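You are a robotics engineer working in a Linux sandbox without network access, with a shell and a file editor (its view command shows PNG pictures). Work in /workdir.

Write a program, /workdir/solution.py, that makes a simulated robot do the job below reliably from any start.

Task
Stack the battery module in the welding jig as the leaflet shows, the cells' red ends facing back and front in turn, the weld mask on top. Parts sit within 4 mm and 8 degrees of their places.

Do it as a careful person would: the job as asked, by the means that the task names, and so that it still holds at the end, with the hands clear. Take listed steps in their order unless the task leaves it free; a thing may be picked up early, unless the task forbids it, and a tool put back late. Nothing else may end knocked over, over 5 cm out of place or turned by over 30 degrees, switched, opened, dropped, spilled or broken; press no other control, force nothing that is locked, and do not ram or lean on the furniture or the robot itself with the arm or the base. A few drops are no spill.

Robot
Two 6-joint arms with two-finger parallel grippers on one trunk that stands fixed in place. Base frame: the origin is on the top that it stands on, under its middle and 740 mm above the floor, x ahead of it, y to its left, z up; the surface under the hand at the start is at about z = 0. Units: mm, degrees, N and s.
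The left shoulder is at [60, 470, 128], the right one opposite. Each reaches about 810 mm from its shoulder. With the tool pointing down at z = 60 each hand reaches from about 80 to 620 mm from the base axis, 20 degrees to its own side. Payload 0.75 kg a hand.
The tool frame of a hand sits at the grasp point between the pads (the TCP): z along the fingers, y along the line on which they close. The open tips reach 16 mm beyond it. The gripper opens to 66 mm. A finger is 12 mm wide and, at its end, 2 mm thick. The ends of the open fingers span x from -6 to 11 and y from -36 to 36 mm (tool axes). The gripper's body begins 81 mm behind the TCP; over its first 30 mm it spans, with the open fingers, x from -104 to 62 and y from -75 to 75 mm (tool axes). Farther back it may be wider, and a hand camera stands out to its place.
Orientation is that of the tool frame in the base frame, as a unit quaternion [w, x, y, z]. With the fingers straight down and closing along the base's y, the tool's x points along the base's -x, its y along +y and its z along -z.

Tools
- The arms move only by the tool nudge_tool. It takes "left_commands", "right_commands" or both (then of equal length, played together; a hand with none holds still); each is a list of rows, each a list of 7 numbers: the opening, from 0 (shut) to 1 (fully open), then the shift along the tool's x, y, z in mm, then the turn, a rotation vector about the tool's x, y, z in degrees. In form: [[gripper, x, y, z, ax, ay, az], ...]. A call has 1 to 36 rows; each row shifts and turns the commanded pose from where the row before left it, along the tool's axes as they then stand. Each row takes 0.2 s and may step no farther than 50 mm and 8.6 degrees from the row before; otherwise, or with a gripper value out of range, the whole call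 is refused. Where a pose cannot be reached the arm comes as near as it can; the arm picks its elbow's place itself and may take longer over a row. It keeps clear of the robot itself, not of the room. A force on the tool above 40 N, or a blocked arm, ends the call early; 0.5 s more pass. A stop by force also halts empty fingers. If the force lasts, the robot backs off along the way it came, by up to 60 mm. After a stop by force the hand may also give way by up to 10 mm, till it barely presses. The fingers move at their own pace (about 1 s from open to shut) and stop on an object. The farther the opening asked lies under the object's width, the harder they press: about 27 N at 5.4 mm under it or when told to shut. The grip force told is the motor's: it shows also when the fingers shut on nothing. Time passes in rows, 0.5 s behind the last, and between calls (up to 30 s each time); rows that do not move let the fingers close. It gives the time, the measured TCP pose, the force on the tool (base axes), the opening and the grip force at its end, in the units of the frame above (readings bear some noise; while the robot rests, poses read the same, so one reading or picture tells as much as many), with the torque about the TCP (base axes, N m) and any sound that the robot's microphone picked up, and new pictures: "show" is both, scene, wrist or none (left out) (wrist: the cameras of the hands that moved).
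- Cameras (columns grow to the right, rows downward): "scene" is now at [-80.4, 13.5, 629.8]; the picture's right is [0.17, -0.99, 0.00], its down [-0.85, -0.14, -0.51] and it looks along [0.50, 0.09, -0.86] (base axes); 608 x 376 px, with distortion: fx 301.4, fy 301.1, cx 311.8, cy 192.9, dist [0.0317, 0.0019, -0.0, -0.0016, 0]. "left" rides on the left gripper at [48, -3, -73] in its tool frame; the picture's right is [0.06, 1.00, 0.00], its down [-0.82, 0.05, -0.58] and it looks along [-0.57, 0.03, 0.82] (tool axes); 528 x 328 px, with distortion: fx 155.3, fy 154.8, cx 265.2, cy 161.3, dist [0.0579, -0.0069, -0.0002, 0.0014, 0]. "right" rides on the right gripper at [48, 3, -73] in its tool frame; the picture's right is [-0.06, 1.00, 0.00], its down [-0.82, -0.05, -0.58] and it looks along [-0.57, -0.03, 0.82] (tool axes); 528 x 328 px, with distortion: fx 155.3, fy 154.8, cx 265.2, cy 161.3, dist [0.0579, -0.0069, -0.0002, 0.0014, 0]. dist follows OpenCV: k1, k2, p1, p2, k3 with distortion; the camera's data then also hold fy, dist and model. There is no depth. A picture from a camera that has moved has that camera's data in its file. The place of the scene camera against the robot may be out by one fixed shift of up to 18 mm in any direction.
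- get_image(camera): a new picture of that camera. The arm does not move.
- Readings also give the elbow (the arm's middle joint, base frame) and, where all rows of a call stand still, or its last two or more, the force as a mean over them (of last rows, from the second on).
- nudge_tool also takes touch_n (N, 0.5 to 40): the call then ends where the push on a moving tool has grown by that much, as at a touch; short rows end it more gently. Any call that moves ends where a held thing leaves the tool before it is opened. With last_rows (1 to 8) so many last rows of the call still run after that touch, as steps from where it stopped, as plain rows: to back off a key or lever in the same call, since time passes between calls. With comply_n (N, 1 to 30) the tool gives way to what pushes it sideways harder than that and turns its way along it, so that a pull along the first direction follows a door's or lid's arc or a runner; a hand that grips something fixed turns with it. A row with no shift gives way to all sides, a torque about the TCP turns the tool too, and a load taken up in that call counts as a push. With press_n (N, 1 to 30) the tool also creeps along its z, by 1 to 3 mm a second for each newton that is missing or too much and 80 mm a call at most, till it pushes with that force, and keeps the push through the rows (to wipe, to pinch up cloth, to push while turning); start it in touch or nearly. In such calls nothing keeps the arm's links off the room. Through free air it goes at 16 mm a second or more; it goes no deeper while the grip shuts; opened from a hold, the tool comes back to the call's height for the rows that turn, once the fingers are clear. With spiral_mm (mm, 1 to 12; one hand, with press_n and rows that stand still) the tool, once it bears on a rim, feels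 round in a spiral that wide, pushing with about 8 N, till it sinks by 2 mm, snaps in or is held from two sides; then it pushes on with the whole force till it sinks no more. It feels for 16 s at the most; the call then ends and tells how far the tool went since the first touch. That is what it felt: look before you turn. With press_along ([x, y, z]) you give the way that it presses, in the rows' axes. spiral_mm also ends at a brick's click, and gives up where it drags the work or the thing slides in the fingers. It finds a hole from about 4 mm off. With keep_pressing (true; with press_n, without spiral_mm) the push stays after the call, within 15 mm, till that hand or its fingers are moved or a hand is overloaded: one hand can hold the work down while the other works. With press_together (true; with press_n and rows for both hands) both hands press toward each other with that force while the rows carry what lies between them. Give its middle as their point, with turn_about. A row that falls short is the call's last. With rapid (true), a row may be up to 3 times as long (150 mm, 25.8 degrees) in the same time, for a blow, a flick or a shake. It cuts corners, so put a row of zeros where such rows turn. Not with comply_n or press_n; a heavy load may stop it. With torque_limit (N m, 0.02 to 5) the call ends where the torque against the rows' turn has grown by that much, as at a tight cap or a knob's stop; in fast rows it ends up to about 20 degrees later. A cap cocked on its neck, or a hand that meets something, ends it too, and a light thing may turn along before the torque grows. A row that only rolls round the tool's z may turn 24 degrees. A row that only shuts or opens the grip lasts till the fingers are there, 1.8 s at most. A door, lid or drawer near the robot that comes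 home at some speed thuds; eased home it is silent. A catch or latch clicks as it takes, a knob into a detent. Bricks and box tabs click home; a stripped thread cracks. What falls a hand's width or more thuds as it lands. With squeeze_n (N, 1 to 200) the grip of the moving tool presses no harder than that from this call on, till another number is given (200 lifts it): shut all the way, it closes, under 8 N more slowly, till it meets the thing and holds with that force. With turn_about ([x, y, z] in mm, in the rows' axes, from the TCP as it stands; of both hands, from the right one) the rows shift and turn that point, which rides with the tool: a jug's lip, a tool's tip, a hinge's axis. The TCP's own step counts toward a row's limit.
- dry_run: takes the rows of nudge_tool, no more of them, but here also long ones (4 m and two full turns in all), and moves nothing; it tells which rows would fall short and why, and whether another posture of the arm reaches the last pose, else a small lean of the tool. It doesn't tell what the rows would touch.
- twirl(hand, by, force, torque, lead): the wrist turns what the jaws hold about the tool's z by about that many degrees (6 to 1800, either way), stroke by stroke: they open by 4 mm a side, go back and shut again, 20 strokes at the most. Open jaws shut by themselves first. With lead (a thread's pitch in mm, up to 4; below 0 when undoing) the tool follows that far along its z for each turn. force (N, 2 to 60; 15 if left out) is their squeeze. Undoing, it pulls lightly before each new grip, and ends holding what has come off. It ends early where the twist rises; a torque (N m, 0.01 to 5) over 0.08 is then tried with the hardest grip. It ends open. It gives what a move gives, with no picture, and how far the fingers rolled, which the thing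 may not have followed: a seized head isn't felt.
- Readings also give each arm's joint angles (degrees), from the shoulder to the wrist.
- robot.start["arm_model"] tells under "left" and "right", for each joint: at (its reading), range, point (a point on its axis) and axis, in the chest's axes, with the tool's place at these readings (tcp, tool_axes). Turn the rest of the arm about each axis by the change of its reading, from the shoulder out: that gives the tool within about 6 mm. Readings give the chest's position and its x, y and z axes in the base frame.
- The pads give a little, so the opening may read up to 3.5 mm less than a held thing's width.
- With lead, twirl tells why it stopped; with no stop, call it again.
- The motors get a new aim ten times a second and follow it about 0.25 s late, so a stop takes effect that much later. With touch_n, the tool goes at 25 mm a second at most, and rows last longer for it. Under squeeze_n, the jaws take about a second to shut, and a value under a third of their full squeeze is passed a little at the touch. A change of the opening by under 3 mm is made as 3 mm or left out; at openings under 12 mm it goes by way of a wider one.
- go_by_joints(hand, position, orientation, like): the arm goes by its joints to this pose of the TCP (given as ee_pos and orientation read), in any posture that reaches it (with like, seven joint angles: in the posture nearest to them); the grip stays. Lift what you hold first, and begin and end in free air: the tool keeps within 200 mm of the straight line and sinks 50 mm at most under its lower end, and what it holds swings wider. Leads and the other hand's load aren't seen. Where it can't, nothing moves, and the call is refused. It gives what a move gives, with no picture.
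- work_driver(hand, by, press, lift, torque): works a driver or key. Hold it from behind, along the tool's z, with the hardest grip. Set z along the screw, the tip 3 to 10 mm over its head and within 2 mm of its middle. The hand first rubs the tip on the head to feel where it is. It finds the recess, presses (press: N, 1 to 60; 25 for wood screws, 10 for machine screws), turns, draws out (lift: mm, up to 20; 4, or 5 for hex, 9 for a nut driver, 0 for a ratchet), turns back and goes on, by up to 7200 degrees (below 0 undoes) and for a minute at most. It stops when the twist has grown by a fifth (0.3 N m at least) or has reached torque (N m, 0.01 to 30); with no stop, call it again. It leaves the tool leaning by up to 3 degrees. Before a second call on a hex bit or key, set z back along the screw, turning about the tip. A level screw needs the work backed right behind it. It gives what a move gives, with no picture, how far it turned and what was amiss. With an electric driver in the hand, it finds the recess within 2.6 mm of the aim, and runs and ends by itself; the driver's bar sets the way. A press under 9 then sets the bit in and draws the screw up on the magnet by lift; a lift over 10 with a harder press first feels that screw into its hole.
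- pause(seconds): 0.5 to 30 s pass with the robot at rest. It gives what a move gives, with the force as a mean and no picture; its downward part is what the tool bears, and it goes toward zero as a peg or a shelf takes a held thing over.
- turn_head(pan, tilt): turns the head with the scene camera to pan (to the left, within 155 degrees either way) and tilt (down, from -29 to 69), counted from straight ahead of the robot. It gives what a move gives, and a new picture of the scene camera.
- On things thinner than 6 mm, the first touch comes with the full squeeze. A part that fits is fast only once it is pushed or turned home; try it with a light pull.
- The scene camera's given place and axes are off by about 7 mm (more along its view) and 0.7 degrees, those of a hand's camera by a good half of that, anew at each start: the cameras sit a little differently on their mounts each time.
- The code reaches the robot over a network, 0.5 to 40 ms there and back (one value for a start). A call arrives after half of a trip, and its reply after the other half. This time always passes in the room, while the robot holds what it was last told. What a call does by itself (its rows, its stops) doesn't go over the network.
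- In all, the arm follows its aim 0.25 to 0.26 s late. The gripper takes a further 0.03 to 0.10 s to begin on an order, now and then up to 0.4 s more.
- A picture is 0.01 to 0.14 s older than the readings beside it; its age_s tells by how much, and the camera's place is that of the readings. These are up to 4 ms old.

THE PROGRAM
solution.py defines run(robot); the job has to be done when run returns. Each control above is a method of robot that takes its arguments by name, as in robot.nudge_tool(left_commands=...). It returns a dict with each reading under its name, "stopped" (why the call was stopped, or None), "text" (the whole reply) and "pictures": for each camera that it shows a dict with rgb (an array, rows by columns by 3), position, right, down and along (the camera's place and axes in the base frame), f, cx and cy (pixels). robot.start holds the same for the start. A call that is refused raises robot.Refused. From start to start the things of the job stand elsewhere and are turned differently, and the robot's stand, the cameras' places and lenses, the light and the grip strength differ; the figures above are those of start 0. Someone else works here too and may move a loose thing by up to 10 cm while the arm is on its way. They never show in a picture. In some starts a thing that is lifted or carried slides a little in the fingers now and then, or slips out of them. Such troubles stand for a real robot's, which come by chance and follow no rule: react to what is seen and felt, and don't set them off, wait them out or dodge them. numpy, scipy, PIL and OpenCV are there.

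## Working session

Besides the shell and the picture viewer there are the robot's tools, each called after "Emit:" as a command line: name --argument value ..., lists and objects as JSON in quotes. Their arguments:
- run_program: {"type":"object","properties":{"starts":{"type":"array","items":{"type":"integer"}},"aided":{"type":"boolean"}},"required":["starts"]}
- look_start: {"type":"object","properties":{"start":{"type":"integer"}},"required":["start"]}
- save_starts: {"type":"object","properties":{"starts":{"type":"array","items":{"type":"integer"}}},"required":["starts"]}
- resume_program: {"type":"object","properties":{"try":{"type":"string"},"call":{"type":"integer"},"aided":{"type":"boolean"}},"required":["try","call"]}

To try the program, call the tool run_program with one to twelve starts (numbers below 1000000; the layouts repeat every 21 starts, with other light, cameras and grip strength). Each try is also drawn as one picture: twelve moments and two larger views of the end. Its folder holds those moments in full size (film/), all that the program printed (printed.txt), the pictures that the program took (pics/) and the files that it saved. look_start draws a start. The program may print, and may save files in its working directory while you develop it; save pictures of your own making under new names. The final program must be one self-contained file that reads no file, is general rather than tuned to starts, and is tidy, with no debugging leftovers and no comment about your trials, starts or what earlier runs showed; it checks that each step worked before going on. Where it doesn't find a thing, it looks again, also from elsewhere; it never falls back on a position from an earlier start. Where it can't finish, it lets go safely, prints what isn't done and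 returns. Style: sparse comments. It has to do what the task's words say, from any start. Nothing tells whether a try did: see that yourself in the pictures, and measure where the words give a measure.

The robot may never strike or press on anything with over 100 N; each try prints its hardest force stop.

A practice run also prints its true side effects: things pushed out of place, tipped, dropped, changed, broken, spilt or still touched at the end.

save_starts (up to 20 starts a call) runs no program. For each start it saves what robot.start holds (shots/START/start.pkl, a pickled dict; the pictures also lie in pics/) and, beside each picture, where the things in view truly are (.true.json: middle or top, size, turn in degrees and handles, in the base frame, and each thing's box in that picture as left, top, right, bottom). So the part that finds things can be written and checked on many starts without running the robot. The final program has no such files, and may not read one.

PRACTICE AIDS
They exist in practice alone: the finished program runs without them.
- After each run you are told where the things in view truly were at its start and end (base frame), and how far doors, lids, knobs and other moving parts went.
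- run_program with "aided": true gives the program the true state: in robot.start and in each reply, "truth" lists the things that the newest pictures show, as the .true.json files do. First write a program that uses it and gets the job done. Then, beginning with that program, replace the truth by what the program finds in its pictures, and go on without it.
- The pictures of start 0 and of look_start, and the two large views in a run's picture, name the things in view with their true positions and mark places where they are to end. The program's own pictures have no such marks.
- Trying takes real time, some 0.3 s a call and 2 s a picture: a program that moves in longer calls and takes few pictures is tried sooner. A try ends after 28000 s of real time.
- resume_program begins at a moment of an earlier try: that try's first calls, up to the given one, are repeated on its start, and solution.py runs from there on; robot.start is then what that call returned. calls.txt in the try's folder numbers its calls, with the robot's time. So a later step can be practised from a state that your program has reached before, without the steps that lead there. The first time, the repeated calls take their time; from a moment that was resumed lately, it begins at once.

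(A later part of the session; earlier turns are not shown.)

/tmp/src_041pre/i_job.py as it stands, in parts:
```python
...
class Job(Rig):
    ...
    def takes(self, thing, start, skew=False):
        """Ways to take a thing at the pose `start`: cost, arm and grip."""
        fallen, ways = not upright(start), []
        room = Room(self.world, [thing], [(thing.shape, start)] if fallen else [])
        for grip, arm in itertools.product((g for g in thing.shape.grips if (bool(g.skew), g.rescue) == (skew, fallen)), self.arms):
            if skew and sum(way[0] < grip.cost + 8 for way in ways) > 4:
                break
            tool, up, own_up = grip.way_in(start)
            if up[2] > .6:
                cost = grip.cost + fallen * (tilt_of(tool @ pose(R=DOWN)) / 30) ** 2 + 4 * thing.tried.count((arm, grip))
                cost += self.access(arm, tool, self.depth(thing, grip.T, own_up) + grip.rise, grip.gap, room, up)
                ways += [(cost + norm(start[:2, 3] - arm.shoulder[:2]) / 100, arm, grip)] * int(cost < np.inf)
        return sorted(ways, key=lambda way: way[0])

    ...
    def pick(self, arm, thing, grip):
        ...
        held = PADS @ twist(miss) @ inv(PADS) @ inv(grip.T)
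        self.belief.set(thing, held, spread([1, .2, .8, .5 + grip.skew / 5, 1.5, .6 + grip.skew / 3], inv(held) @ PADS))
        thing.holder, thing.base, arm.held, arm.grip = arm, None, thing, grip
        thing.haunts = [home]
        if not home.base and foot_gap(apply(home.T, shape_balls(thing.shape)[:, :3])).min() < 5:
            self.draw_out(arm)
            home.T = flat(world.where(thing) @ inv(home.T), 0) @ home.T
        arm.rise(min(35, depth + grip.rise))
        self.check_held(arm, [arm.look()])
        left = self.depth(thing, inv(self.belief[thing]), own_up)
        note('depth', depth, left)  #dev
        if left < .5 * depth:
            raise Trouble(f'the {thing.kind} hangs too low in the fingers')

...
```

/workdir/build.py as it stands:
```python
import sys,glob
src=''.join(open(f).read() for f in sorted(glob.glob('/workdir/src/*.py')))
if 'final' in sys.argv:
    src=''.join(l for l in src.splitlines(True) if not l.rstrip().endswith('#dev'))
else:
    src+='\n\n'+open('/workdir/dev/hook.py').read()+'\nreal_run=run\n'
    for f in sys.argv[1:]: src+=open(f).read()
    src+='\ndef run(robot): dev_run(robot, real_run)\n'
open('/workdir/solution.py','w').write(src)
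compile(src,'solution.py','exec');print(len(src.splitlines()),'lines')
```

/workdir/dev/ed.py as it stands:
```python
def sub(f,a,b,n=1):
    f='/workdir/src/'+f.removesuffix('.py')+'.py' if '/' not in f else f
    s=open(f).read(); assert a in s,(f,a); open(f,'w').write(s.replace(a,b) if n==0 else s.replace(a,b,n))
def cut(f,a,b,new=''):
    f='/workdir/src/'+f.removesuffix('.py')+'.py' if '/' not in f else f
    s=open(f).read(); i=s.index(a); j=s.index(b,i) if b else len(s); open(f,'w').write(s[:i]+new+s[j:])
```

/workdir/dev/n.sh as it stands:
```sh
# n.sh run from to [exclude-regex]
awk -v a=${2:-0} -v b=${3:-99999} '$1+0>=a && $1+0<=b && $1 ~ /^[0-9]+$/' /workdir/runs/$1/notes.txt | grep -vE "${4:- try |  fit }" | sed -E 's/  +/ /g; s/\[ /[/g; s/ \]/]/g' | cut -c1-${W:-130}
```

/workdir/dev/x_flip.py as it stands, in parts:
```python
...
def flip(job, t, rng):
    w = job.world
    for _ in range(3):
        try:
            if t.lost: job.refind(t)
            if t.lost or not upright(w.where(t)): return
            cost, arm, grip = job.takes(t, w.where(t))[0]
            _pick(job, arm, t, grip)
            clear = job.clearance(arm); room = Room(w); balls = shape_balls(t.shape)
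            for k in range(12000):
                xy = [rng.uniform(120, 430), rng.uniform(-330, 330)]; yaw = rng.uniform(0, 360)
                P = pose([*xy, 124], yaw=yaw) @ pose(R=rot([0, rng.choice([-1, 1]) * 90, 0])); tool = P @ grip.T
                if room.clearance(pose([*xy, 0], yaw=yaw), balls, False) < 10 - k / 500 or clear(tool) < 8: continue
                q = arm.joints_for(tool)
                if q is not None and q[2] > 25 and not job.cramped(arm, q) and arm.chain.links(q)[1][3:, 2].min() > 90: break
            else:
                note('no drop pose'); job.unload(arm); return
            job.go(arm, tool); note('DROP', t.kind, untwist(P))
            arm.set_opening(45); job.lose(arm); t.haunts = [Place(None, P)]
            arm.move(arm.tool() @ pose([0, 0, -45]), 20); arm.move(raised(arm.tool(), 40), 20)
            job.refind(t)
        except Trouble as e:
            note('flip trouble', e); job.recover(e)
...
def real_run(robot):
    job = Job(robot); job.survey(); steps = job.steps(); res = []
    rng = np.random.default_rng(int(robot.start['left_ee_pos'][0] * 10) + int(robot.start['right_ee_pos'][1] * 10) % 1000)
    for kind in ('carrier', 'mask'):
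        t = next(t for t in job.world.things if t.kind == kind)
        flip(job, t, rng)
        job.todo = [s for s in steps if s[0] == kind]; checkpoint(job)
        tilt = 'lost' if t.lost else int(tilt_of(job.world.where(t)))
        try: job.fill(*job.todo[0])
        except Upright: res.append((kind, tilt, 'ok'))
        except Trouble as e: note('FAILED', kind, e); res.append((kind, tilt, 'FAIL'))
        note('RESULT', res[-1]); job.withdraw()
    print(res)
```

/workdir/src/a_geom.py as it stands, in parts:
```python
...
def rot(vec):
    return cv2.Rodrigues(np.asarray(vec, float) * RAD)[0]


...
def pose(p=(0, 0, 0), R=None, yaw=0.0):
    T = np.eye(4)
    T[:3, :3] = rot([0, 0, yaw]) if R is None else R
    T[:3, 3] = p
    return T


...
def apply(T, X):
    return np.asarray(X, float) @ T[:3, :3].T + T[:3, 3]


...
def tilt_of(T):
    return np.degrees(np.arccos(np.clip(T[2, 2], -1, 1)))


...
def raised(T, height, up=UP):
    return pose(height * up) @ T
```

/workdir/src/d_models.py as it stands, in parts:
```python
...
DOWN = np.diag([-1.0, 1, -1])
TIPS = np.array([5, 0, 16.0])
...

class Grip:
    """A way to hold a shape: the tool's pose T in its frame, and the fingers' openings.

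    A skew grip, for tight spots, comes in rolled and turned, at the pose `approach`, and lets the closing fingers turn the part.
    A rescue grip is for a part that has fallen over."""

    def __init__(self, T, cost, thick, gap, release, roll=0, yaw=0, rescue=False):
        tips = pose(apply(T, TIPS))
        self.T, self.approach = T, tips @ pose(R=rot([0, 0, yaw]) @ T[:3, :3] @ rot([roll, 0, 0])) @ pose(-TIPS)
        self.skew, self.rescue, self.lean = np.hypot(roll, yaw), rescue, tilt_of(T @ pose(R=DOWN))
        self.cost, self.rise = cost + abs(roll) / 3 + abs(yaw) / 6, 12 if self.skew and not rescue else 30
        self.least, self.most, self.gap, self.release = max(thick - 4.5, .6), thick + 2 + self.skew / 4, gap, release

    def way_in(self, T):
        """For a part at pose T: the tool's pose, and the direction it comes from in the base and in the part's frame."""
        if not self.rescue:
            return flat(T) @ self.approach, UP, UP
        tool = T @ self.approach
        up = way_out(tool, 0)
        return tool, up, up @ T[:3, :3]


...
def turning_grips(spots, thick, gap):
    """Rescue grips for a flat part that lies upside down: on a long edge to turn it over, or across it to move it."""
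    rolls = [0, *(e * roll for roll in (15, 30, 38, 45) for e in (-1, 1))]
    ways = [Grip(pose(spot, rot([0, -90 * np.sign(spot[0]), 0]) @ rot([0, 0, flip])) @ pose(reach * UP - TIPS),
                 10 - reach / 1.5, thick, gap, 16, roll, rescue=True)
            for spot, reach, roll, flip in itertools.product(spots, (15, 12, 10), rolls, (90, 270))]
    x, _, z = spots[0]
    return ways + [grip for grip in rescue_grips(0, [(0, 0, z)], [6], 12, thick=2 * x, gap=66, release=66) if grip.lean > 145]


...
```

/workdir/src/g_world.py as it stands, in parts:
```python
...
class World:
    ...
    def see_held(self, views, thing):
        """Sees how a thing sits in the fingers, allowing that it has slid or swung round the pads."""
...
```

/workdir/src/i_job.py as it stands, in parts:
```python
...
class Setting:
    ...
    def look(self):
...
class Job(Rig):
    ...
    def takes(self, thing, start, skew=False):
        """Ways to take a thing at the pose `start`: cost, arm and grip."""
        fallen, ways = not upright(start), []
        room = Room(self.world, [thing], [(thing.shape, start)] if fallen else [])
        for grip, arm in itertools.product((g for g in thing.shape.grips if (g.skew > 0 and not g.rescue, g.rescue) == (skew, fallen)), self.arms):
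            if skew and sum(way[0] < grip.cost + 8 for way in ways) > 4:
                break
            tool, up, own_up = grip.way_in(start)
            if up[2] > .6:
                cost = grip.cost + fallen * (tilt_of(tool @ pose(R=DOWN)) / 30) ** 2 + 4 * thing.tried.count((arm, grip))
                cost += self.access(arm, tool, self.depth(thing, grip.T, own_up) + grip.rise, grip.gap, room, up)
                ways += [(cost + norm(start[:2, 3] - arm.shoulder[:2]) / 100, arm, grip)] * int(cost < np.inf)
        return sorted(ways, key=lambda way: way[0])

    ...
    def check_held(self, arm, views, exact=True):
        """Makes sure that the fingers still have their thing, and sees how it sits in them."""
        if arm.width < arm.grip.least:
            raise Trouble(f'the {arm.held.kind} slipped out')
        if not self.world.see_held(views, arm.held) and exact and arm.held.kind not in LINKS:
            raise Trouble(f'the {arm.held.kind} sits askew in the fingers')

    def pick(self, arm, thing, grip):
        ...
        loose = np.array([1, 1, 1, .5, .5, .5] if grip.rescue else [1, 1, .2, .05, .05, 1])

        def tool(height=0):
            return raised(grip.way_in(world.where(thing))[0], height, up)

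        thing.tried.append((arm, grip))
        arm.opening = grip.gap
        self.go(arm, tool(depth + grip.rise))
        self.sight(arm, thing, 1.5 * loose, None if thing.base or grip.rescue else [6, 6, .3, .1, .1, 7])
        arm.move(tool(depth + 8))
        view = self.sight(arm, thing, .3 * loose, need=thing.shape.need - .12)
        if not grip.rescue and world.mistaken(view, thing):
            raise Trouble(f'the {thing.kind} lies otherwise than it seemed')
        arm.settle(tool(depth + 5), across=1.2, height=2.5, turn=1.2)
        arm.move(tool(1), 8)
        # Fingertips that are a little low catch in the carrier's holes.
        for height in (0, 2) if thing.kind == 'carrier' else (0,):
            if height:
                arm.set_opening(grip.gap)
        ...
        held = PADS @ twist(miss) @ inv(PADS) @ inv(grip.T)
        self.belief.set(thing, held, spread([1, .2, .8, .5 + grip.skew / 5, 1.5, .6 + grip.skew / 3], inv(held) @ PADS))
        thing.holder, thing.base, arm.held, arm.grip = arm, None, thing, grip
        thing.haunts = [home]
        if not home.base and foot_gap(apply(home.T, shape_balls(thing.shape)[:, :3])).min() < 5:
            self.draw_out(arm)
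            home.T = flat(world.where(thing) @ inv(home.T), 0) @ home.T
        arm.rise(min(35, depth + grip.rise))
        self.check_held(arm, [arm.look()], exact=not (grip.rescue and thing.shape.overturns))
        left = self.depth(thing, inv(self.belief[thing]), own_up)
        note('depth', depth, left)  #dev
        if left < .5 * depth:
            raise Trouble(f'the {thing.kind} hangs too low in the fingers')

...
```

```bash
cd /workdir; W=150 bash dev/n.sh 042_start46 549 570 try | grep fit; W=150 bash dev/n.sh 042_start48 436 445 try| grep fit; W=150 bash dev/n.sh 042_start47 381 394 try; ls dev/*.py | tr '\n' ' '; cat dev/t_fit.py 2>/dev/null | head -30; sed -n 60,150p src/c_view.py
```

```text
551 fit 70 mask 0.36 107 [0.4 0.5 0.2 0.4 -0.7 0.] chi 0.95
564 fit 71 mask 0.76 210 [-5. -0.2 -2.8 -1.1 -0.2 1.4] chi 1.90
564 fit 72 mask 0.35 142 [1.5 0.5 -0.4 -0.1 -0.1 -0.] chi 1.66
564 fit 73 mask 0.43 108 [0. 0.3 0.1 -0. -0.6 0.] chi 0.88
566 fit 74 mask 0.31 125 [-0.4 -0.5 0.5 -0.3 0.5 0.1] chi 0.82
436 fit 63 mask 0.75 207 [-1.3 -1.4 -1.1 -0.5 0.1 0.5] chi 0.70
436 fit 64 mask 0.49 111 [-0.8 0.1 0.9 0. -0.1 0.] chi 1.00
436 fit 65 mask 0.41 137 [0.4 0.8 -0.5 -0.1 -0.2 0.1] chi 1.83
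445 fit 66 mask 0.35 121 [0.5 -0.3 0. -0.4 0.3 -0.3] chi 0.80
381 carry mask left [155.3 208.6 44.2 179.5 -10.7 0.2] lean 90.00 15.50 38.00 True
388 fit 53 mask 0.45 116 [0.4 2.1 0.7 0.6 1.2 -0.5] chi 2.18
390 fit 54 mask 0.43 100 [0.1 -0.1 0.1 -0. 0.2 -0.1] chi 0.59
393 grip miss [-0.5 -0.4 0. 0.1 0.1 -0.6]
394 width 20.20
394 TROUBLE the fingers did not get the mask
dev/an7.py dev/an7b.py dev/an7c.py dev/an7d.py dev/ba0.py dev/ba1.py dev/core.py dev/d.py dev/drops.py dev/ed.py dev/ex_lib.py dev/ex_lib2.py dev/fake.py dev/g_cell.py dev/g_fing.py dev/g_jig.py dev/g_leaf.py dev/g_parts.py dev/g_plate.py dev/g_under.py dev/hook.py dev/kin.py dev/mkres.py dev/mkviews.py dev/mont.py dev/off.py dev/sf.py dev/t_a.py dev/t_al.py dev/t_arr.py dev/t_base.py dev/t_base2.py dev/t_dbg.py dev/t_dry.py dev/t_dry2.py dev/t_dry3.py dev/t_dry4.py dev/t_end.py dev/t_flip.py dev/t_held.py dev/t_held2.py dev/t_held3.py dev/t_hit.py dev/t_leaf.py dev/t_links.py dev/t_lk.py dev/t_long.py dev/t_map.py dev/t_mc.py dev/t_mc2.py dev/t_mv.py dev/t_one.py dev/t_oor.py dev/t_pin.py dev/t_pinv.py dev/t_plan.py dev/t_prof.py dev/t_q.py dev/t_sag.py dev/t_sag2.py dev/t_sag3.py dev/t_sh.py dev/t_slide.py dev/t_slips.py dev/t_stop.py dev/t_sw.py dev/t_sw2.py dev/t_sw3.py dev/t_sweep.py dev/t_table.py dev/t_tmp.py dev/t_tum.py dev/t_tum2.py dev/t_tum3.py dev/t_tum4.py dev/t_turn.py dev/t_turn2.py dev/t_turnv.py dev/t_why.py dev/tools.py dev/util.py dev/x_drop.py dev/x_dry.py dev/x_flip.py dev/x_fric.py dev/x_hard.py dev/x_inj.py dev/x_inj2.py dev/x_par.py dev/x_prof.py dev/x_res.py dev/x_set.py dev/x_spiral.py dev/x_sq.py dev/x_sq2.py 
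    @staticmethod
    def sample(image, uv):
        m = np.ascontiguousarray(uv.reshape(len(uv), -1, 2), np.float32)
        out = cv2.remap(image, m, None, cv2.INTER_LINEAR, borderMode=cv2.BORDER_REPLICATE)
        return out.reshape(uv.shape[:-1] + image.shape[2:])

    def tint(self, name):
        """How much each pixel shows of a tint, from 0 to 1."""
        if self.tints is None:
            r, g, b = cv2.split(cv2.GaussianBlur(self.rgb, (0, 0), .6))
            grey, green = (r + g + b) / 3, (g - b) / (np.abs(r - b) + 3)
            warm = ramp((r - b) / (r + 25), .17, .33)
            level = cv2.medianBlur(np.clip(grey, 0, 255).astype(np.uint8), 11).astype(np.float32)
            rough = cv2.GaussianBlur(np.abs(grey - level) / (level + 30), (0, 0), 1.2)
            calm = max(np.percentile(rough, 30), .004)
            self.tints = {
                'blue': ramp((b - r) / (b + 25), .12, .3), 'warm': warm, 'yellow': warm * ramp(green, .52, .64),
                'orange': warm * ramp(green, .62, .52) * ramp(green, .06, .18), 'red': warm * ramp(green, .24, .1),
                'dark': ramp(np.maximum(r, b), 115, 80), 'busy': ramp(rough, 2.5 * calm, 2.5 * calm + .025)}
        return self.tints[name]

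    def filled(self, name):
        """The same, with the holes in it and the copper on it."""
        disc, tint = cv2.getStructuringElement(cv2.MORPH_ELLIPSE, (13, 13)), self.tint(name)
        return cv2.morphologyEx(np.maximum(tint, np.minimum(self.tint('warm'), cv2.dilate(tint, disc))), cv2.MORPH_CLOSE, disc)


class Edges:
    """The edge samples of a shape that a view shows when the shape has pose T in the camera's frame."""

    def __init__(self, view, shape, T, others=(), idx=None):
        self.view = view
        eye = inv(T)[:3, 3]
        sight = eye - shape.point
        side = np.cross(shape.along, sight)
        side /= norm(side, 1)[:, None] + 1e-9
        side *= np.sign((side * shape.out).sum(1) + 1e-6 * shape.radius + 1e-9)[:, None]
        crease = ((shape.out * sight > 0).sum(1) > 1) & (np.abs(shape.out).sum(1) > 1.9)
        out = np.where(crease[:, None], shape.out * .71, side)
        X = shape.point + (out - shape.out) * np.abs(shape.radius)[:, None]
        C = apply(T, X)
        uv = view.project(C)
        if idx is None:
            idx = np.flatnonzero((C[:, 2] > 8) & view.inside(uv, view.between_fingers(C)))
            idx = idx[(idx < shape.under) | (eye[2] < X[idx, 2])]
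            if not shape.hollow:
                idx = idx[~blocked(eye, (X + .9 * shape.out * shape.radius[:, None])[idx], shape.boxes)]
            for other, To in others:
                back = inv(To)
                idx = idx[~blocked(back[:3, 3], apply(back, C[idx]), other.boxes, .3)]
        X, C, uv, out = X[idx], C[idx], uv[idx], out[idx]
        D = np.stack([(view.project(C + .05 * T[:3, i]) - uv) / .05 for i in range(3)], -1)
        t = np.einsum('nij,nj->ni', D, shape.along[idx])
        stretch = norm(t, 1) + 1e-9
        n = np.c_[t[:, 1], -t[:, 0]] / stretch[:, None]
        n *= np.where(np.einsum('ni,nij,nj->n', n, D, out) < 0, -1, 1)[:, None]
        self.kind = np.where(crease[idx], ANY, shape.kind[idx])
        self.weight = shape.weight[idx] * np.minimum(1, stretch * shape.step / 2.5) * np.where(crease[idx], .4, 1)
        self.J2 = np.concatenate([D, np.cross(X[:, None], D) * RAD], 2)
        self.J = np.einsum('ni,nij->nj', n, self.J2)
        self.idx, self.X, self.uv, self.n = idx, X, uv, n

    def response(self, uv, keep=slice(None)):
        """Strength of the expected edge at uv (samples by places by 2)."""
        n, kind = self.n[keep].astype(np.float32), self.kind[keep]
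        gx, gy = View.sample(self.view.gx, uv), View.sample(self.view.gy, uv)
        nx, ny = n[:, 0, None, None], n[:, 1, None, None]
        across, beside = gx * nx + gy * ny, gx * ny - gy * nx
        w = CHANNEL[kind][:, None]
        free = (kind == ANY)[:, None]
        a = np.where(free, np.sqrt((across ** 2).mean(2)), -(across * w).sum(2))
        b = np.where(free, np.sqrt((beside ** 2).mean(2)), np.abs((beside * w).sum(2)))
        return np.maximum(a, 0), b

    def match(self, reach):
        """Offset along each normal to the likeliest edge, and how sure it is."""
        s = np.arange(-np.ceil(reach.max() + 1), np.ceil(reach.max() + 1) + .1, .5)
        a, b = self.response(self.uv[:, None] + s[None, :, None] * self.n[:, None])
        a = cv2.GaussianBlur(a.astype(np.float32), (5, 1), .8)
        mid = a[:, 1:-1]
        good = np.maximum(mid - .8 * b[:, 1:-1] - 1, 0)
        sure = good / (good + 4) * ((mid > a[:, :-2]) & (mid >= a[:, 2:]))
        k = (sure * np.exp(-2 * (s[1:-1] / reach[:, None]) ** 2)).argmax(1)
        i = np.arange(len(k))
        lo, top, hi = a[i, k], a[i, k + 1], a[i, k + 2]
        d = s[k + 1] + .25 * np.clip((hi - lo) / np.maximum(2 * top - lo - hi, 1e-6), -1, 1)
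        return d, sure[i, k] * (np.abs(d) < reach)


def seeds(view, shape, guess, prior, others=(), count=4):
```

```bash
cd /workdir/dev; cat > /tmp/e.py <<'EOF'
from ed import *
sub('d_models',"roll=0, yaw=0, rescue=False):","roll=0, yaw=0, rescue=False, most=None):")
sub('d_models',"max(thick - 4.5, .6), thick + 2 + self.skew / 4, gap","max(thick - 4.5, .6), most or thick + 2 + self.skew / 4, gap")
sub('d_models',"16, roll, rescue=True)","16, roll, rescue=True, most=gap - 3)")
sub('i_job',"""
        def tool(height=0):
            return raised(grip.way_in""","""        faint = grip.rescue and thing.shape.overturns

        def tool(height=0):
            return raised(grip.way_in""")
sub('i_job',"None if thing.base or grip.rescue else [6, 6, .3, .1, .1, 7])","None if thing.base or grip.rescue else [6, 6, .3, .1, .1, 7], .26 if faint else None)")
sub('i_job',"need=thing.shape.need - .12)","need=.22 if faint else thing.shape.need - .12)")
sub('i_job',"exact=not (grip.rescue and thing.shape.overturns))","exact=not faint)")
EOF
PYTHONPATH=. python /tmp/e.py; cd ..; python build.py dev/x_flip.py; W=150 bash dev/n.sh 042_start46 316 402 try | cut -c1-150 | head -60
```

```text
2436 lines
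316 width 8.20
318 fit 48 carrier held 0.37 140 [0.2 0.2 -0.1 0.1 0.4 -0.2] chi 0.47
318 depth 19.57 19.57
319 put carrier False [61.9 -201.9 18.9 -45.5 18.9 128.6]
327 fit 49 carrier held 0.23 140 [0. 0.2 -0. -0.1 0.1 0.3] chi 0.63
328 sink 19.59 [2.4 1.4 1.9 0.6 -0.6 0.]
329 sink 4 [-0.4 0.5 0. -0.1 -0.4 -0.1]
331 shifted carrier right 0.19 0.41 [-12.1 -4.1 3.2 0. 19.8 -0.3] [] 13.51
331 fit 50 carrier held 0.41 77 [0.6 0.4 0.1 -0.1 0.1 0.5] chi 0.52
331 seat -11.78 15.09 [3.5 -9.7 11.8 8.1 -9. -15.8]
358 put carrier False [62.6 -200. 18.9 -60.1 0. 169.7]
366 fit 51 carrier held 0.26 75 [0.3 0.1 -0.7 -0. -0.2 0.2] chi 2.10
367 sink 17.42 [0. 0.4 1.7 -0. 0.1 0.1]
368 sink 4 [-0.5 -2.2 -2.8 0.1 -0.7 0.9]
370 fit 52 carrier held 0.10 97 [-0.1 0. -0.1 0. 0.1 0.] chi 0.29
370 seat -3.53 -2.99 [0.5 -0.4 3.5 -0.2 -0.2 0.2]
373 placed carrier [0. 0. 0. 0. 0. 0.]
389 fit 53 carrier 0.07 288 [3.8 4.5 1.3 1.7 -0.8 -1.8] chi 2.24
392 leads carrier 0.74 [63.1 -202.4] carrier 0.72 [84.1 -148.4]
402 fit 54 carrier 0.59 436 [1.4 -0.3 0.4 -0.1 0.7 -0.1] chi 0.52
402 fit 55 carrier 0.66 324 [-1.4 0.2 -0.1 0.1 0.1 0.1] chi 1.28
402 fit 56 carrier 0.41 342 [-0.7 0.3 -0.4 -0.1 -1.6 0.1] chi 4.08
402 tumble 5 [133.9 62.3 147.4] False [64.4 -208.6 8.8] [-0.3 -0. 1.]
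```

```bash
cd /workdir/dev; cat > /tmp/e.py <<'EOF'
from ed import *
cut('d_models','class Grip:','    def way_in','''class Grip:
    """A way to hold a shape: the tool's pose T in its frame, and the fingers' openings.

    A skew grip, for tight spots, comes in rolled and turned, at the pose `approach`, and lets the closing fingers turn the part.
    A rescue grip is for a part that has fallen over. In an edgewise one the hand's camera sees little of the part."""

    def __init__(self, T, cost, thick, gap, release, roll=0, yaw=0, rescue=False, edgewise=False):
        tips = pose(apply(T, TIPS))
        self.T, self.approach = T, tips @ pose(R=rot([0, 0, yaw]) @ T[:3, :3] @ rot([roll, 0, 0])) @ pose(-TIPS)
        self.rescue, self.edgewise, self.gap, self.release = rescue, edgewise, gap, release
        self.skew, self.lean = 0 if edgewise else np.hypot(roll, yaw), tilt_of(T @ pose(R=DOWN))
        self.cost, self.rise = cost + abs(roll) / 3 + abs(yaw) / 6, 12 if self.skew else 30
        self.least, self.most = max(thick - 4.5, .6), gap - 3 if edgewise else thick + 2 + self.skew / 4

''')
sub('d_models',"rescue=True, most=gap - 3)","rescue=True, edgewise=True)")
sub('i_job',"""        faint = grip.rescue and thing.shape.overturns
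""","""        need = .3 if grip.edgewise else thing.shape.need
""")
sub('i_job',", .26 if faint else None)",", need - .04 * grip.edgewise)")
sub('i_job',"need = .3 if grip.edgewise else","need = .27 if grip.edgewise else")
sub('i_job',", need - .04 * grip.edgewise)",", need)")
sub('i_job',"need=.22 if faint else thing.shape.need - .12)","need=need - .12)")
sub('i_job',"self.check_held(arm, [arm.look()], exact=not faint)","self.check_held(arm, [arm.look()])")
sub('i_job',"        if not self.world.see_held(views, arm.held) and","        if not arm.grip.edgewise and not self.world.see_held(views, arm.held) and")
sub('i_job',"(g.skew > 0 and not g.rescue, g.rescue) ==","(bool(g.skew), g.rescue) ==")
EOF
PYTHONPATH=. python /tmp/e.py; cd ..; sed -i "s/for kind in ('carrier', 'mask'):/for kind in ('mask', 'carrier'):/; s/if t.lost or not upright(w.where(t)): return/if t.lost or tilt_of(w.where(t)) > 7: return/" dev/x_flip.py; python build.py dev/x_flip.py; sed -n '/def pick/,/def draw_out/p' src/i_job.py
```

```text
2437 lines
    def pick(self, arm, thing, grip):
        note('carry', thing.kind, arm.hand, untwist(self.world.where(thing)), 'lean', grip.lean, grip.most, grip.skew, grip.rescue)  #dev
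        world = self.world
        _, up, own_up = grip.way_in(world.where(thing))
        depth = self.depth(thing, grip.T, own_up)
        loose = np.array([1, 1, 1, .5, .5, .5] if grip.rescue else [1, 1, .2, .05, .05, 1])
        need = .27 if grip.edgewise else thing.shape.need

        def tool(height=0):
            return raised(grip.way_in(world.where(thing))[0], height, up)

        thing.tried.append((arm, grip))
        arm.opening = grip.gap
        self.go(arm, tool(depth + grip.rise))
        self.sight(arm, thing, 1.5 * loose, None if thing.base or grip.rescue else [6, 6, .3, .1, .1, 7], need)
        arm.move(tool(depth + 8))
        view = self.sight(arm, thing, .3 * loose, need=need - .12)
        if not grip.rescue and world.mistaken(view, thing):
            raise Trouble(f'the {thing.kind} lies otherwise than it seemed')
        arm.settle(tool(depth + 5), across=1.2, height=2.5, turn=1.2)
        arm.move(tool(1), 8)
        # Fingertips that are a little low catch in the carrier's holes.
        for height in (0, 2) if thing.kind == 'carrier' else (0,):
            if height:
                arm.set_opening(grip.gap)
            arm.settle(tool(height), across=.9, height=.9, turn=.8)
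            note('grip miss', arm.miss(tool(), TIPS))  #dev
            thing.handled = True
            arm.set_opening(0)
            note('width', arm.width)  #dev
            if arm.width < grip.most:
                break
        if not grip.least < arm.width < grip.most:
            raise Trouble(f'the fingers did not get the {thing.kind}')
        rims = [(thing.base.shape.top - thing.base.shape.holds[2], ())] if thing.base and thing.base.shape.holds else ()
        home = thing.place or Place(thing.base, self.belief[thing] if grip.rescue else flat(self.belief[thing]), rims)
        miss = untwist(inv(PADS) @ inv(arm.tool()) @ world.where(thing) @ grip.approach @ PADS) * [1, 0, 1, 0, 1, 0]
        held = PADS @ twist(miss) @ inv(PADS) @ inv(grip.T)
        self.belief.set(thing, held, spread([1, .2, .8, .5 + grip.skew / 5, 1.5, .6 + grip.skew / 3], inv(held) @ PADS))
        thing.holder, thing.base, arm.held, arm.grip = arm, None, thing, grip
        thing.haunts = [home]
        if not home.base and foot_gap(apply(home.T, shape_balls(thing.shape)[:, :3])).min() < 5:
            self.draw_out(arm)
            home.T = flat(world.where(thing) @ inv(home.T), 0) @ home.T
        arm.rise(min(35, depth + grip.rise))
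        self.check_held(arm, [arm.look()])
        left = self.depth(thing, inv(self.belief[thing]), own_up)
        note('depth', depth, left)  #dev
        if left < .5 * depth:
            raise Trouble(f'the {thing.kind} hangs too low in the fingers')

    def draw_out(self, arm):
```

Emit:
run_program --starts '[45,46,47,48,49,50]'

```text
start 45: the program ran to its end; ended at 736 s after 458 calls; force stops 0; side effects: none; picture: runs/043_start45/film.png
truly, at the start (base frame, mm): small battery cell middle [341.0, 406.0, 65.0], turned -93.0 degrees; small battery cell middle [338.0, 344.0, 65.0], turned -93.0 degrees; small battery cell middle [334.0, 282.0, 65.0], turned -93.0 degrees; small battery cell middle [445.0, 400.0, 65.0], turned -93.0 degrees; small battery cell middle [442.0, 338.0, 65.0], turned -93.0 degrees; small battery cell middle [438.0, 276.0, 65.0], turned -93.0 degrees; insulating plate middle [402.0, -177.0, 57.0], turned -88.0 degrees; insulating plate middle [403.0, -213.0, 57.0], turned -88.0 degrees; insulating plate middle [405.0, -249.0, 57.0], turned -88.0 degrees; insulating plate middle [406.0, -285.0, 57.0], turned -88.0 degrees; insulating plate middle [408.0, -321.0, 57.0], turned -88.0 degrees; link carrier middle [201.0, -285.0, 7.0], turned -91.0 degrees; cell link middle [488.0, -261.0, 8.0], turned -132.0 degrees; cell link middle [33.0, -178.0, 8.0], turned -73.0 degrees; cell link middle [316.0, -309.0, 8.0], turned 180.0 degrees; cell link middle [377.0, -16.0, 8.0], turned -33.0 degrees
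truly, at the end (base frame, mm): small battery cell middle [341.0, 406.0, 65.0], turned -93.0 degrees; small battery cell middle [338.0, 344.0, 65.0], turned -93.0 degrees; small battery cell middle [334.0, 282.0, 65.0], turned -93.0 degrees; small battery cell middle [445.0, 400.0, 65.0], turned -93.0 degrees; small battery cell middle [442.0, 338.0, 65.0], turned -93.0 degrees; small battery cell middle [438.0, 276.0, 65.0], turned -93.0 degrees; insulating plate middle [402.0, -177.0, 57.0], turned -88.0 degrees; insulating plate middle [403.0, -213.0, 57.0], turned -88.0 degrees; insulating plate middle [405.0, -249.0, 57.0], turned -88.0 degrees; insulating plate middle [406.0, -285.0, 57.0], turned -88.0 degrees; insulating plate middle [408.0, -321.0, 57.0], turned -88.0 degrees; link carrier middle [222.0, -292.0, 7.0], turned 52.0 degrees; cell link middle [488.0, -261.0, 8.0], turned -132.0 degrees; cell link middle [33.0, -178.0, 8.0], turned -73.0 degrees; cell link middle [316.0, -309.0, 7.0], turned 180.0 degrees; cell link middle [377.0, -16.0, 8.0], turned -33.0 degrees
[('mask', 179, 'ok'), ('carrier', 0, 'ok')]
calls 458 wall 786 cpu 193

start 46: the program ran to its end; ended at 715 s after 491 calls; force stops 0; side effects: none; picture: runs/043_start46/film.png
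truly, at the start (base frame, mm): small battery cell middle [334.0, 304.0, 65.0], turned -102.0 degrees; small battery cell middle [321.0, 243.0, 65.0], turned -102.0 degrees; small battery cell middle [308.0, 183.0, 65.0], turned -102.0 degrees; small battery cell middle [436.0, 282.0, 65.0], turned -102.0 degrees; small battery cell middle [423.0, 221.0, 65.0], turned -102.0 degrees; small battery cell middle [410.0, 161.0, 65.0], turned -102.0 degrees; insulating plate middle [347.0, -229.0, 57.0], turned -79.0 degrees; insulating plate middle [354.0, -264.0, 57.0], turned -79.0 degrees; insulating plate middle [361.0, -300.0, 57.0], turned -79.0 degrees; insulating plate middle [368.0, -335.0, 57.0], turned -79.0 degrees; insulating plate middle [375.0, -370.0, 57.0], turned -79.0 degrees; link carrier middle [228.0, -343.0, 7.0], turned -92.0 degrees; cell link middle [455.0, -431.0, 8.0], turned -22.0 degrees; cell link middle [126.0, -231.0, 8.0], turned 127.0 degrees; cell link middle [282.0, -511.0, 8.0], turned 31.0 degrees; cell link middle [136.0, -53.0, 8.0], turned 89.0 degrees
truly, at the end (base frame, mm): small battery cell middle [334.0, 304.0, 65.0], turned -102.0 degrees; small battery cell middle [321.0, 243.0, 65.0], turned -102.0 degrees; small battery cell middle [308.0, 183.0, 65.0], turned -102.0 degrees; small battery cell middle [436.0, 282.0, 65.0], turned -102.0 degrees; small battery cell middle [423.0, 221.0, 65.0], turned -102.0 degrees; small battery cell middle [410.0, 161.0, 65.0], turned -102.0 degrees; insulating plate middle [347.0, -229.0, 57.0], turned -79.0 degrees; insulating plate middle [354.0, -264.0, 57.0], turned -79.0 degrees; insulating plate middle [361.0, -300.0, 57.0], turned -79.0 degrees; insulating plate middle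 [368.0, -335.0, 57.0], turned -79.0 degrees; insulating plate middle [375.0, -370.0, 57.0], turned -79.0 degrees; link carrier middle [384.0, -41.0, 7.0], turned -90.0 degrees; cell link middle [455.0, -431.0, 8.0], turned -22.0 degrees; cell link middle [16.0, -228.0, 8.0], turned 97.0 degrees; cell link middle [282.0, -511.0, 8.0], turned 31.0 degrees; cell link middle [107.0, -51.0, 8.0], turned 76.0 degrees
[('mask', 134, 'ok'), ('carrier', 14, 'ok')]
calls 491 wall 777 cpu 172

start 47: the program ran to its end; ended at 245 s after 177 calls; force stops 2, the hardest at 40 N; side effects: mod mask is still touched; picture: runs/043_start47/film.png
truly, at the start (base frame, mm): small battery cell middle [341.0, 343.0, 65.0], turned -93.0 degrees; small battery cell middle [337.0, 281.0, 65.0], turned -93.0 degrees; small battery cell middle [333.0, 219.0, 65.0], turned -93.0 degrees; small battery cell middle [445.0, 337.0, 65.0], turned -93.0 degrees; small battery cell middle [441.0, 275.0, 65.0], turned -93.0 degrees; small battery cell middle [437.0, 213.0, 65.0], turned -93.0 degrees; insulating plate middle [397.0, -176.0, 57.0], turned -90.0 degrees; insulating plate middle [397.0, -212.0, 57.0], turned -90.0 degrees; insulating plate middle [397.0, -248.0, 57.0], turned -90.0 degrees; insulating plate middle [397.0, -284.0, 57.0], turned -90.0 degrees; insulating plate middle [397.0, -320.0, 57.0], turned -90.0 degrees; link carrier middle [113.0, -260.0, 7.0], turned -85.0 degrees; cell link middle [442.0, 50.0, 8.0], turned 142.0 degrees; cell link middle [132.0, 114.0, 8.0], turned -99.0 degrees; cell link middle [382.0, -35.0, 8.0], turned 141.0 degrees; cell link middle [418.0, -102.0, 8.0], turned -51.0 degrees
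truly, at the end (base frame, mm): small battery cell middle [341.0, 343.0, 65.0], turned -93.0 degrees; small battery cell middle [337.0, 281.0, 65.0], turned -93.0 degrees; small battery cell middle [333.0, 219.0, 65.0], turned -93.0 degrees; small battery cell middle [445.0, 337.0, 65.0], turned -93.0 degrees; small battery cell middle [441.0, 275.0, 65.0], turned -93.0 degrees; small battery cell middle [437.0, 213.0, 65.0], turned -93.0 degrees; insulating plate middle [397.0, -176.0, 57.0], turned -90.0 degrees; insulating plate middle [397.0, -212.0, 57.0], turned -90.0 degrees; insulating plate middle [397.0, -248.0, 57.0], turned -90.0 degrees; insulating plate middle [397.0, -284.0, 57.0], turned -90.0 degrees; insulating plate middle [397.0, -320.0, 57.0], turned -90.0 degrees; link carrier middle [113.0, -260.0, 7.0], turned -85.0 degrees; cell link middle [442.0, 50.0, 8.0], turned 142.0 degrees; cell link middle [382.0, -35.0, 8.0], turned 141.0 degrees; cell link middle [418.0, -102.0, 8.0], turned -51.0 degrees; cell link middle [518.0, -308.0, 8.0], turned -2.0 degrees
2204, in shed
    raise Trouble(f'the {thing.kind} cannot be put down')
<run_path>.Trouble: the mask cannot be put down

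calls 177 wall 221 cpu 19

start 48: the program ran to its end; ended at 2344 s after 1668 calls; force stops 0; side effects: none; picture: runs/043_start48/film.png
truly, at the start (base frame, mm): small battery cell middle [318.0, 310.0, 65.0], turned -85.0 degrees; small battery cell middle [323.0, 249.0, 65.0], turned -85.0 degrees; small battery cell middle [328.0, 187.0, 65.0], turned -85.0 degrees; small battery cell middle [421.0, 319.0, 65.0], turned -85.0 degrees; small battery cell middle [427.0, 258.0, 65.0], turned -85.0 degrees; small battery cell middle [432.0, 196.0, 65.0], turned -85.0 degrees; insulating plate middle [408.0, -236.0, 57.0], turned -77.0 degrees; insulating plate middle [416.0, -271.0, 57.0], turned -77.0 degrees; insulating plate middle [423.0, -306.0, 57.0], turned -77.0 degrees; insulating plate middle [431.0, -341.0, 57.0], turned -77.0 degrees; insulating plate middle [439.0, -376.0, 57.0], turned -77.0 degrees; link carrier middle [61.0, -275.0, 7.0], turned 88.0 degrees; cell link middle [146.0, -80.0, 8.0], turned -151.0 degrees; cell link middle [383.0, -18.0, 8.0], turned -57.0 degrees; cell link middle [345.0, -135.0, 8.0], turned -80.0 degrees; cell link middle [354.0, -552.0, 8.0], turned -128.0 degrees
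truly, at the end (base frame, mm): small battery cell middle [318.0, 310.0, 65.0], turned -85.0 degrees; small battery cell middle [323.0, 249.0, 65.0], turned -85.0 degrees; small battery cell middle [329.0, 188.0, 65.0], turned -85.0 degrees; small battery cell middle [421.0, 319.0, 65.0], turned -85.0 degrees; small battery cell middle [427.0, 258.0, 65.0], turned -85.0 degrees; small battery cell middle [432.0, 196.0, 65.0], turned -85.0 degrees; insulating plate middle [408.0, -236.0, 57.0], turned -77.0 degrees; insulating plate middle [416.0, -271.0, 57.0], turned -77.0 degrees; insulating plate middle [423.0, -306.0, 57.0], turned -77.0 degrees; insulating plate middle [431.0, -341.0, 57.0], turned -77.0 degrees; insulating plate middle [439.0, -376.0, 57.0], turned -77.0 degrees; link carrier middle [118.0, -235.0, 7.0], turned -180.0 degrees; cell link middle [136.0, -69.0, 8.0], turned -175.0 degrees; cell link middle [383.0, -18.0, 8.0], turned -57.0 degrees; cell link middle [345.0, -135.0, 8.0], turned -80.0 degrees; cell link middle [354.0, -552.0, 8.0], turned -128.0 degrees
While withdrawing, the mask cannot be put down.
While withdrawing, the right arm stopped: stopped in row 6 (right hand): the arm was blocked; the commanded pose is now the measured one.
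[('mask', 134, 'FAIL'), ('carrier', 16, 'ok')]
calls 1668 wall 2916 cpu 352

start 49: the program ran to its end; ended at 880 s after 526 calls; force stops 0; side effects: none; picture: runs/043_start49/film.png
truly, at the start (base frame, mm): small battery cell middle [318.0, 434.0, 65.0], turned -91.0 degrees; small battery cell middle [317.0, 372.0, 65.0], turned -91.0 degrees; small battery cell middle [317.0, 310.0, 65.0], turned -91.0 degrees; small battery cell middle [422.0, 433.0, 65.0], turned -91.0 degrees; small battery cell middle [421.0, 371.0, 65.0], turned -91.0 degrees; small battery cell middle [421.0, 309.0, 65.0], turned -91.0 degrees; insulating plate middle [416.0, -117.0, 57.0], turned -85.0 degrees; insulating plate middle [419.0, -152.0, 57.0], turned -85.0 degrees; insulating plate middle [422.0, -188.0, 57.0], turned -85.0 degrees; insulating plate middle [426.0, -224.0, 57.0], turned -85.0 degrees; insulating plate middle [429.0, -260.0, 57.0], turned -85.0 degrees; link carrier middle [51.0, -242.0, 7.0], turned -98.0 degrees; cell link middle [400.0, 0.0, 8.0], turned 92.0 degrees; cell link middle [375.0, -446.0, 8.0], turned 170.0 degrees; cell link middle [389.0, 80.0, 8.0], turned 148.0 degrees; cell link middle [250.0, -163.0, 8.0], turned -36.0 degrees
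truly, at the end (base frame, mm): small battery cell middle [318.0, 434.0, 65.0], turned -91.0 degrees; small battery cell middle [317.0, 372.0, 65.0], turned -91.0 degrees; small battery cell middle [317.0, 310.0, 65.0], turned -91.0 degrees; small battery cell middle [422.0, 433.0, 65.0], turned -91.0 degrees; small battery cell middle [421.0, 371.0, 65.0], turned -91.0 degrees; small battery cell middle [421.0, 309.0, 65.0], turned -91.0 degrees; insulating plate middle [420.0, -117.0, 57.0], turned -86.0 degrees; insulating plate middle [423.0, -153.0, 57.0], turned -86.0 degrees; insulating plate middle [427.0, -189.0, 57.0], turned -86.0 degrees; insulating plate middle [430.0, -224.0, 57.0], turned -86.0 degrees; insulating plate middle [433.0, -260.0, 57.0], turned -86.0 degrees; link carrier middle [60.0, -202.0, 7.0], turned 46.0 degrees; cell link middle [400.0, 0.0, 8.0], turned 92.0 degrees; cell link middle [375.0, -446.0, 8.0], turned 170.0 degrees; cell link middle [389.0, 80.0, 8.0], turned 148.0 degrees; cell link middle [250.0, -163.0, 8.0], turned -36.0 degrees
[('mask', 179, 'ok'), ('carrier', 15, 'ok')]
calls 526 wall 969 cpu 260

start 50: the program ran to its end; ended at 957 s after 679 calls; force stops 4, the hardest at 42 N; side effects: none; picture: runs/043_start50/film.png
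truly, at the start (base frame, mm): small battery cell middle [320.0, 443.0, 65.0], turned -93.0 degrees; small battery cell middle [317.0, 381.0, 65.0], turned -93.0 degrees; small battery cell middle [314.0, 319.0, 65.0], turned -93.0 degrees; small battery cell middle [424.0, 438.0, 65.0], turned -93.0 degrees; small battery cell middle [421.0, 376.0, 65.0], turned -93.0 degrees; small battery cell middle [418.0, 314.0, 65.0], turned -93.0 degrees; insulating plate middle [362.0, -179.0, 57.0], turned -71.0 degrees; insulating plate middle [374.0, -213.0, 57.0], turned -71.0 degrees; insulating plate middle [385.0, -247.0, 57.0], turned -71.0 degrees; insulating plate middle [397.0, -281.0, 57.0], turned -71.0 degrees; insulating plate middle [409.0, -315.0, 57.0], turned -71.0 degrees; link carrier middle [213.0, -335.0, 7.0], turned 88.0 degrees; cell link middle [383.0, 76.0, 8.0], turned -180.0 degrees; cell link middle [417.0, 21.0, 8.0], turned 103.0 degrees; cell link middle [426.0, -393.0, 8.0], turned 164.0 degrees; cell link middle [357.0, -31.0, 8.0], turned 30.0 degrees
truly, at the end (base frame, mm): small battery cell middle [320.0, 443.0, 65.0], turned -93.0 degrees; small battery cell middle [318.0, 381.0, 65.0], turned -92.0 degrees; small battery cell middle [314.0, 319.0, 65.0], turned -93.0 degrees; small battery cell middle [424.0, 438.0, 65.0], turned -93.0 degrees; small battery cell middle [421.0, 376.0, 65.0], turned -93.0 degrees; small battery cell middle [418.0, 314.0, 65.0], turned -93.0 degrees; insulating plate middle [362.0, -179.0, 57.0], turned -71.0 degrees; insulating plate middle [374.0, -213.0, 57.0], turned -71.0 degrees; insulating plate middle [385.0, -247.0, 57.0], turned -71.0 degrees; insulating plate middle [397.0, -281.0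, 57.0], turned -71.0 degrees; insulating plate middle [409.0, -315.0, 57.0], turned -71.0 degrees; link carrier middle [288.0, -285.0, 7.0], turned 90.0 degrees; cell link middle [383.0, 76.0, 8.0], turned -180.0 degrees; cell link middle [417.0, 21.0, 8.0], turned 103.0 degrees; cell link middle [426.0, -393.0, 8.0], turned 164.0 degrees; cell link middle [357.0, -31.0, 8.0], turned 30.0 degrees
[('mask', 134, 'ok'), ('carrier', 0, 'ok')]
calls 679 wall 1145 cpu 255
```

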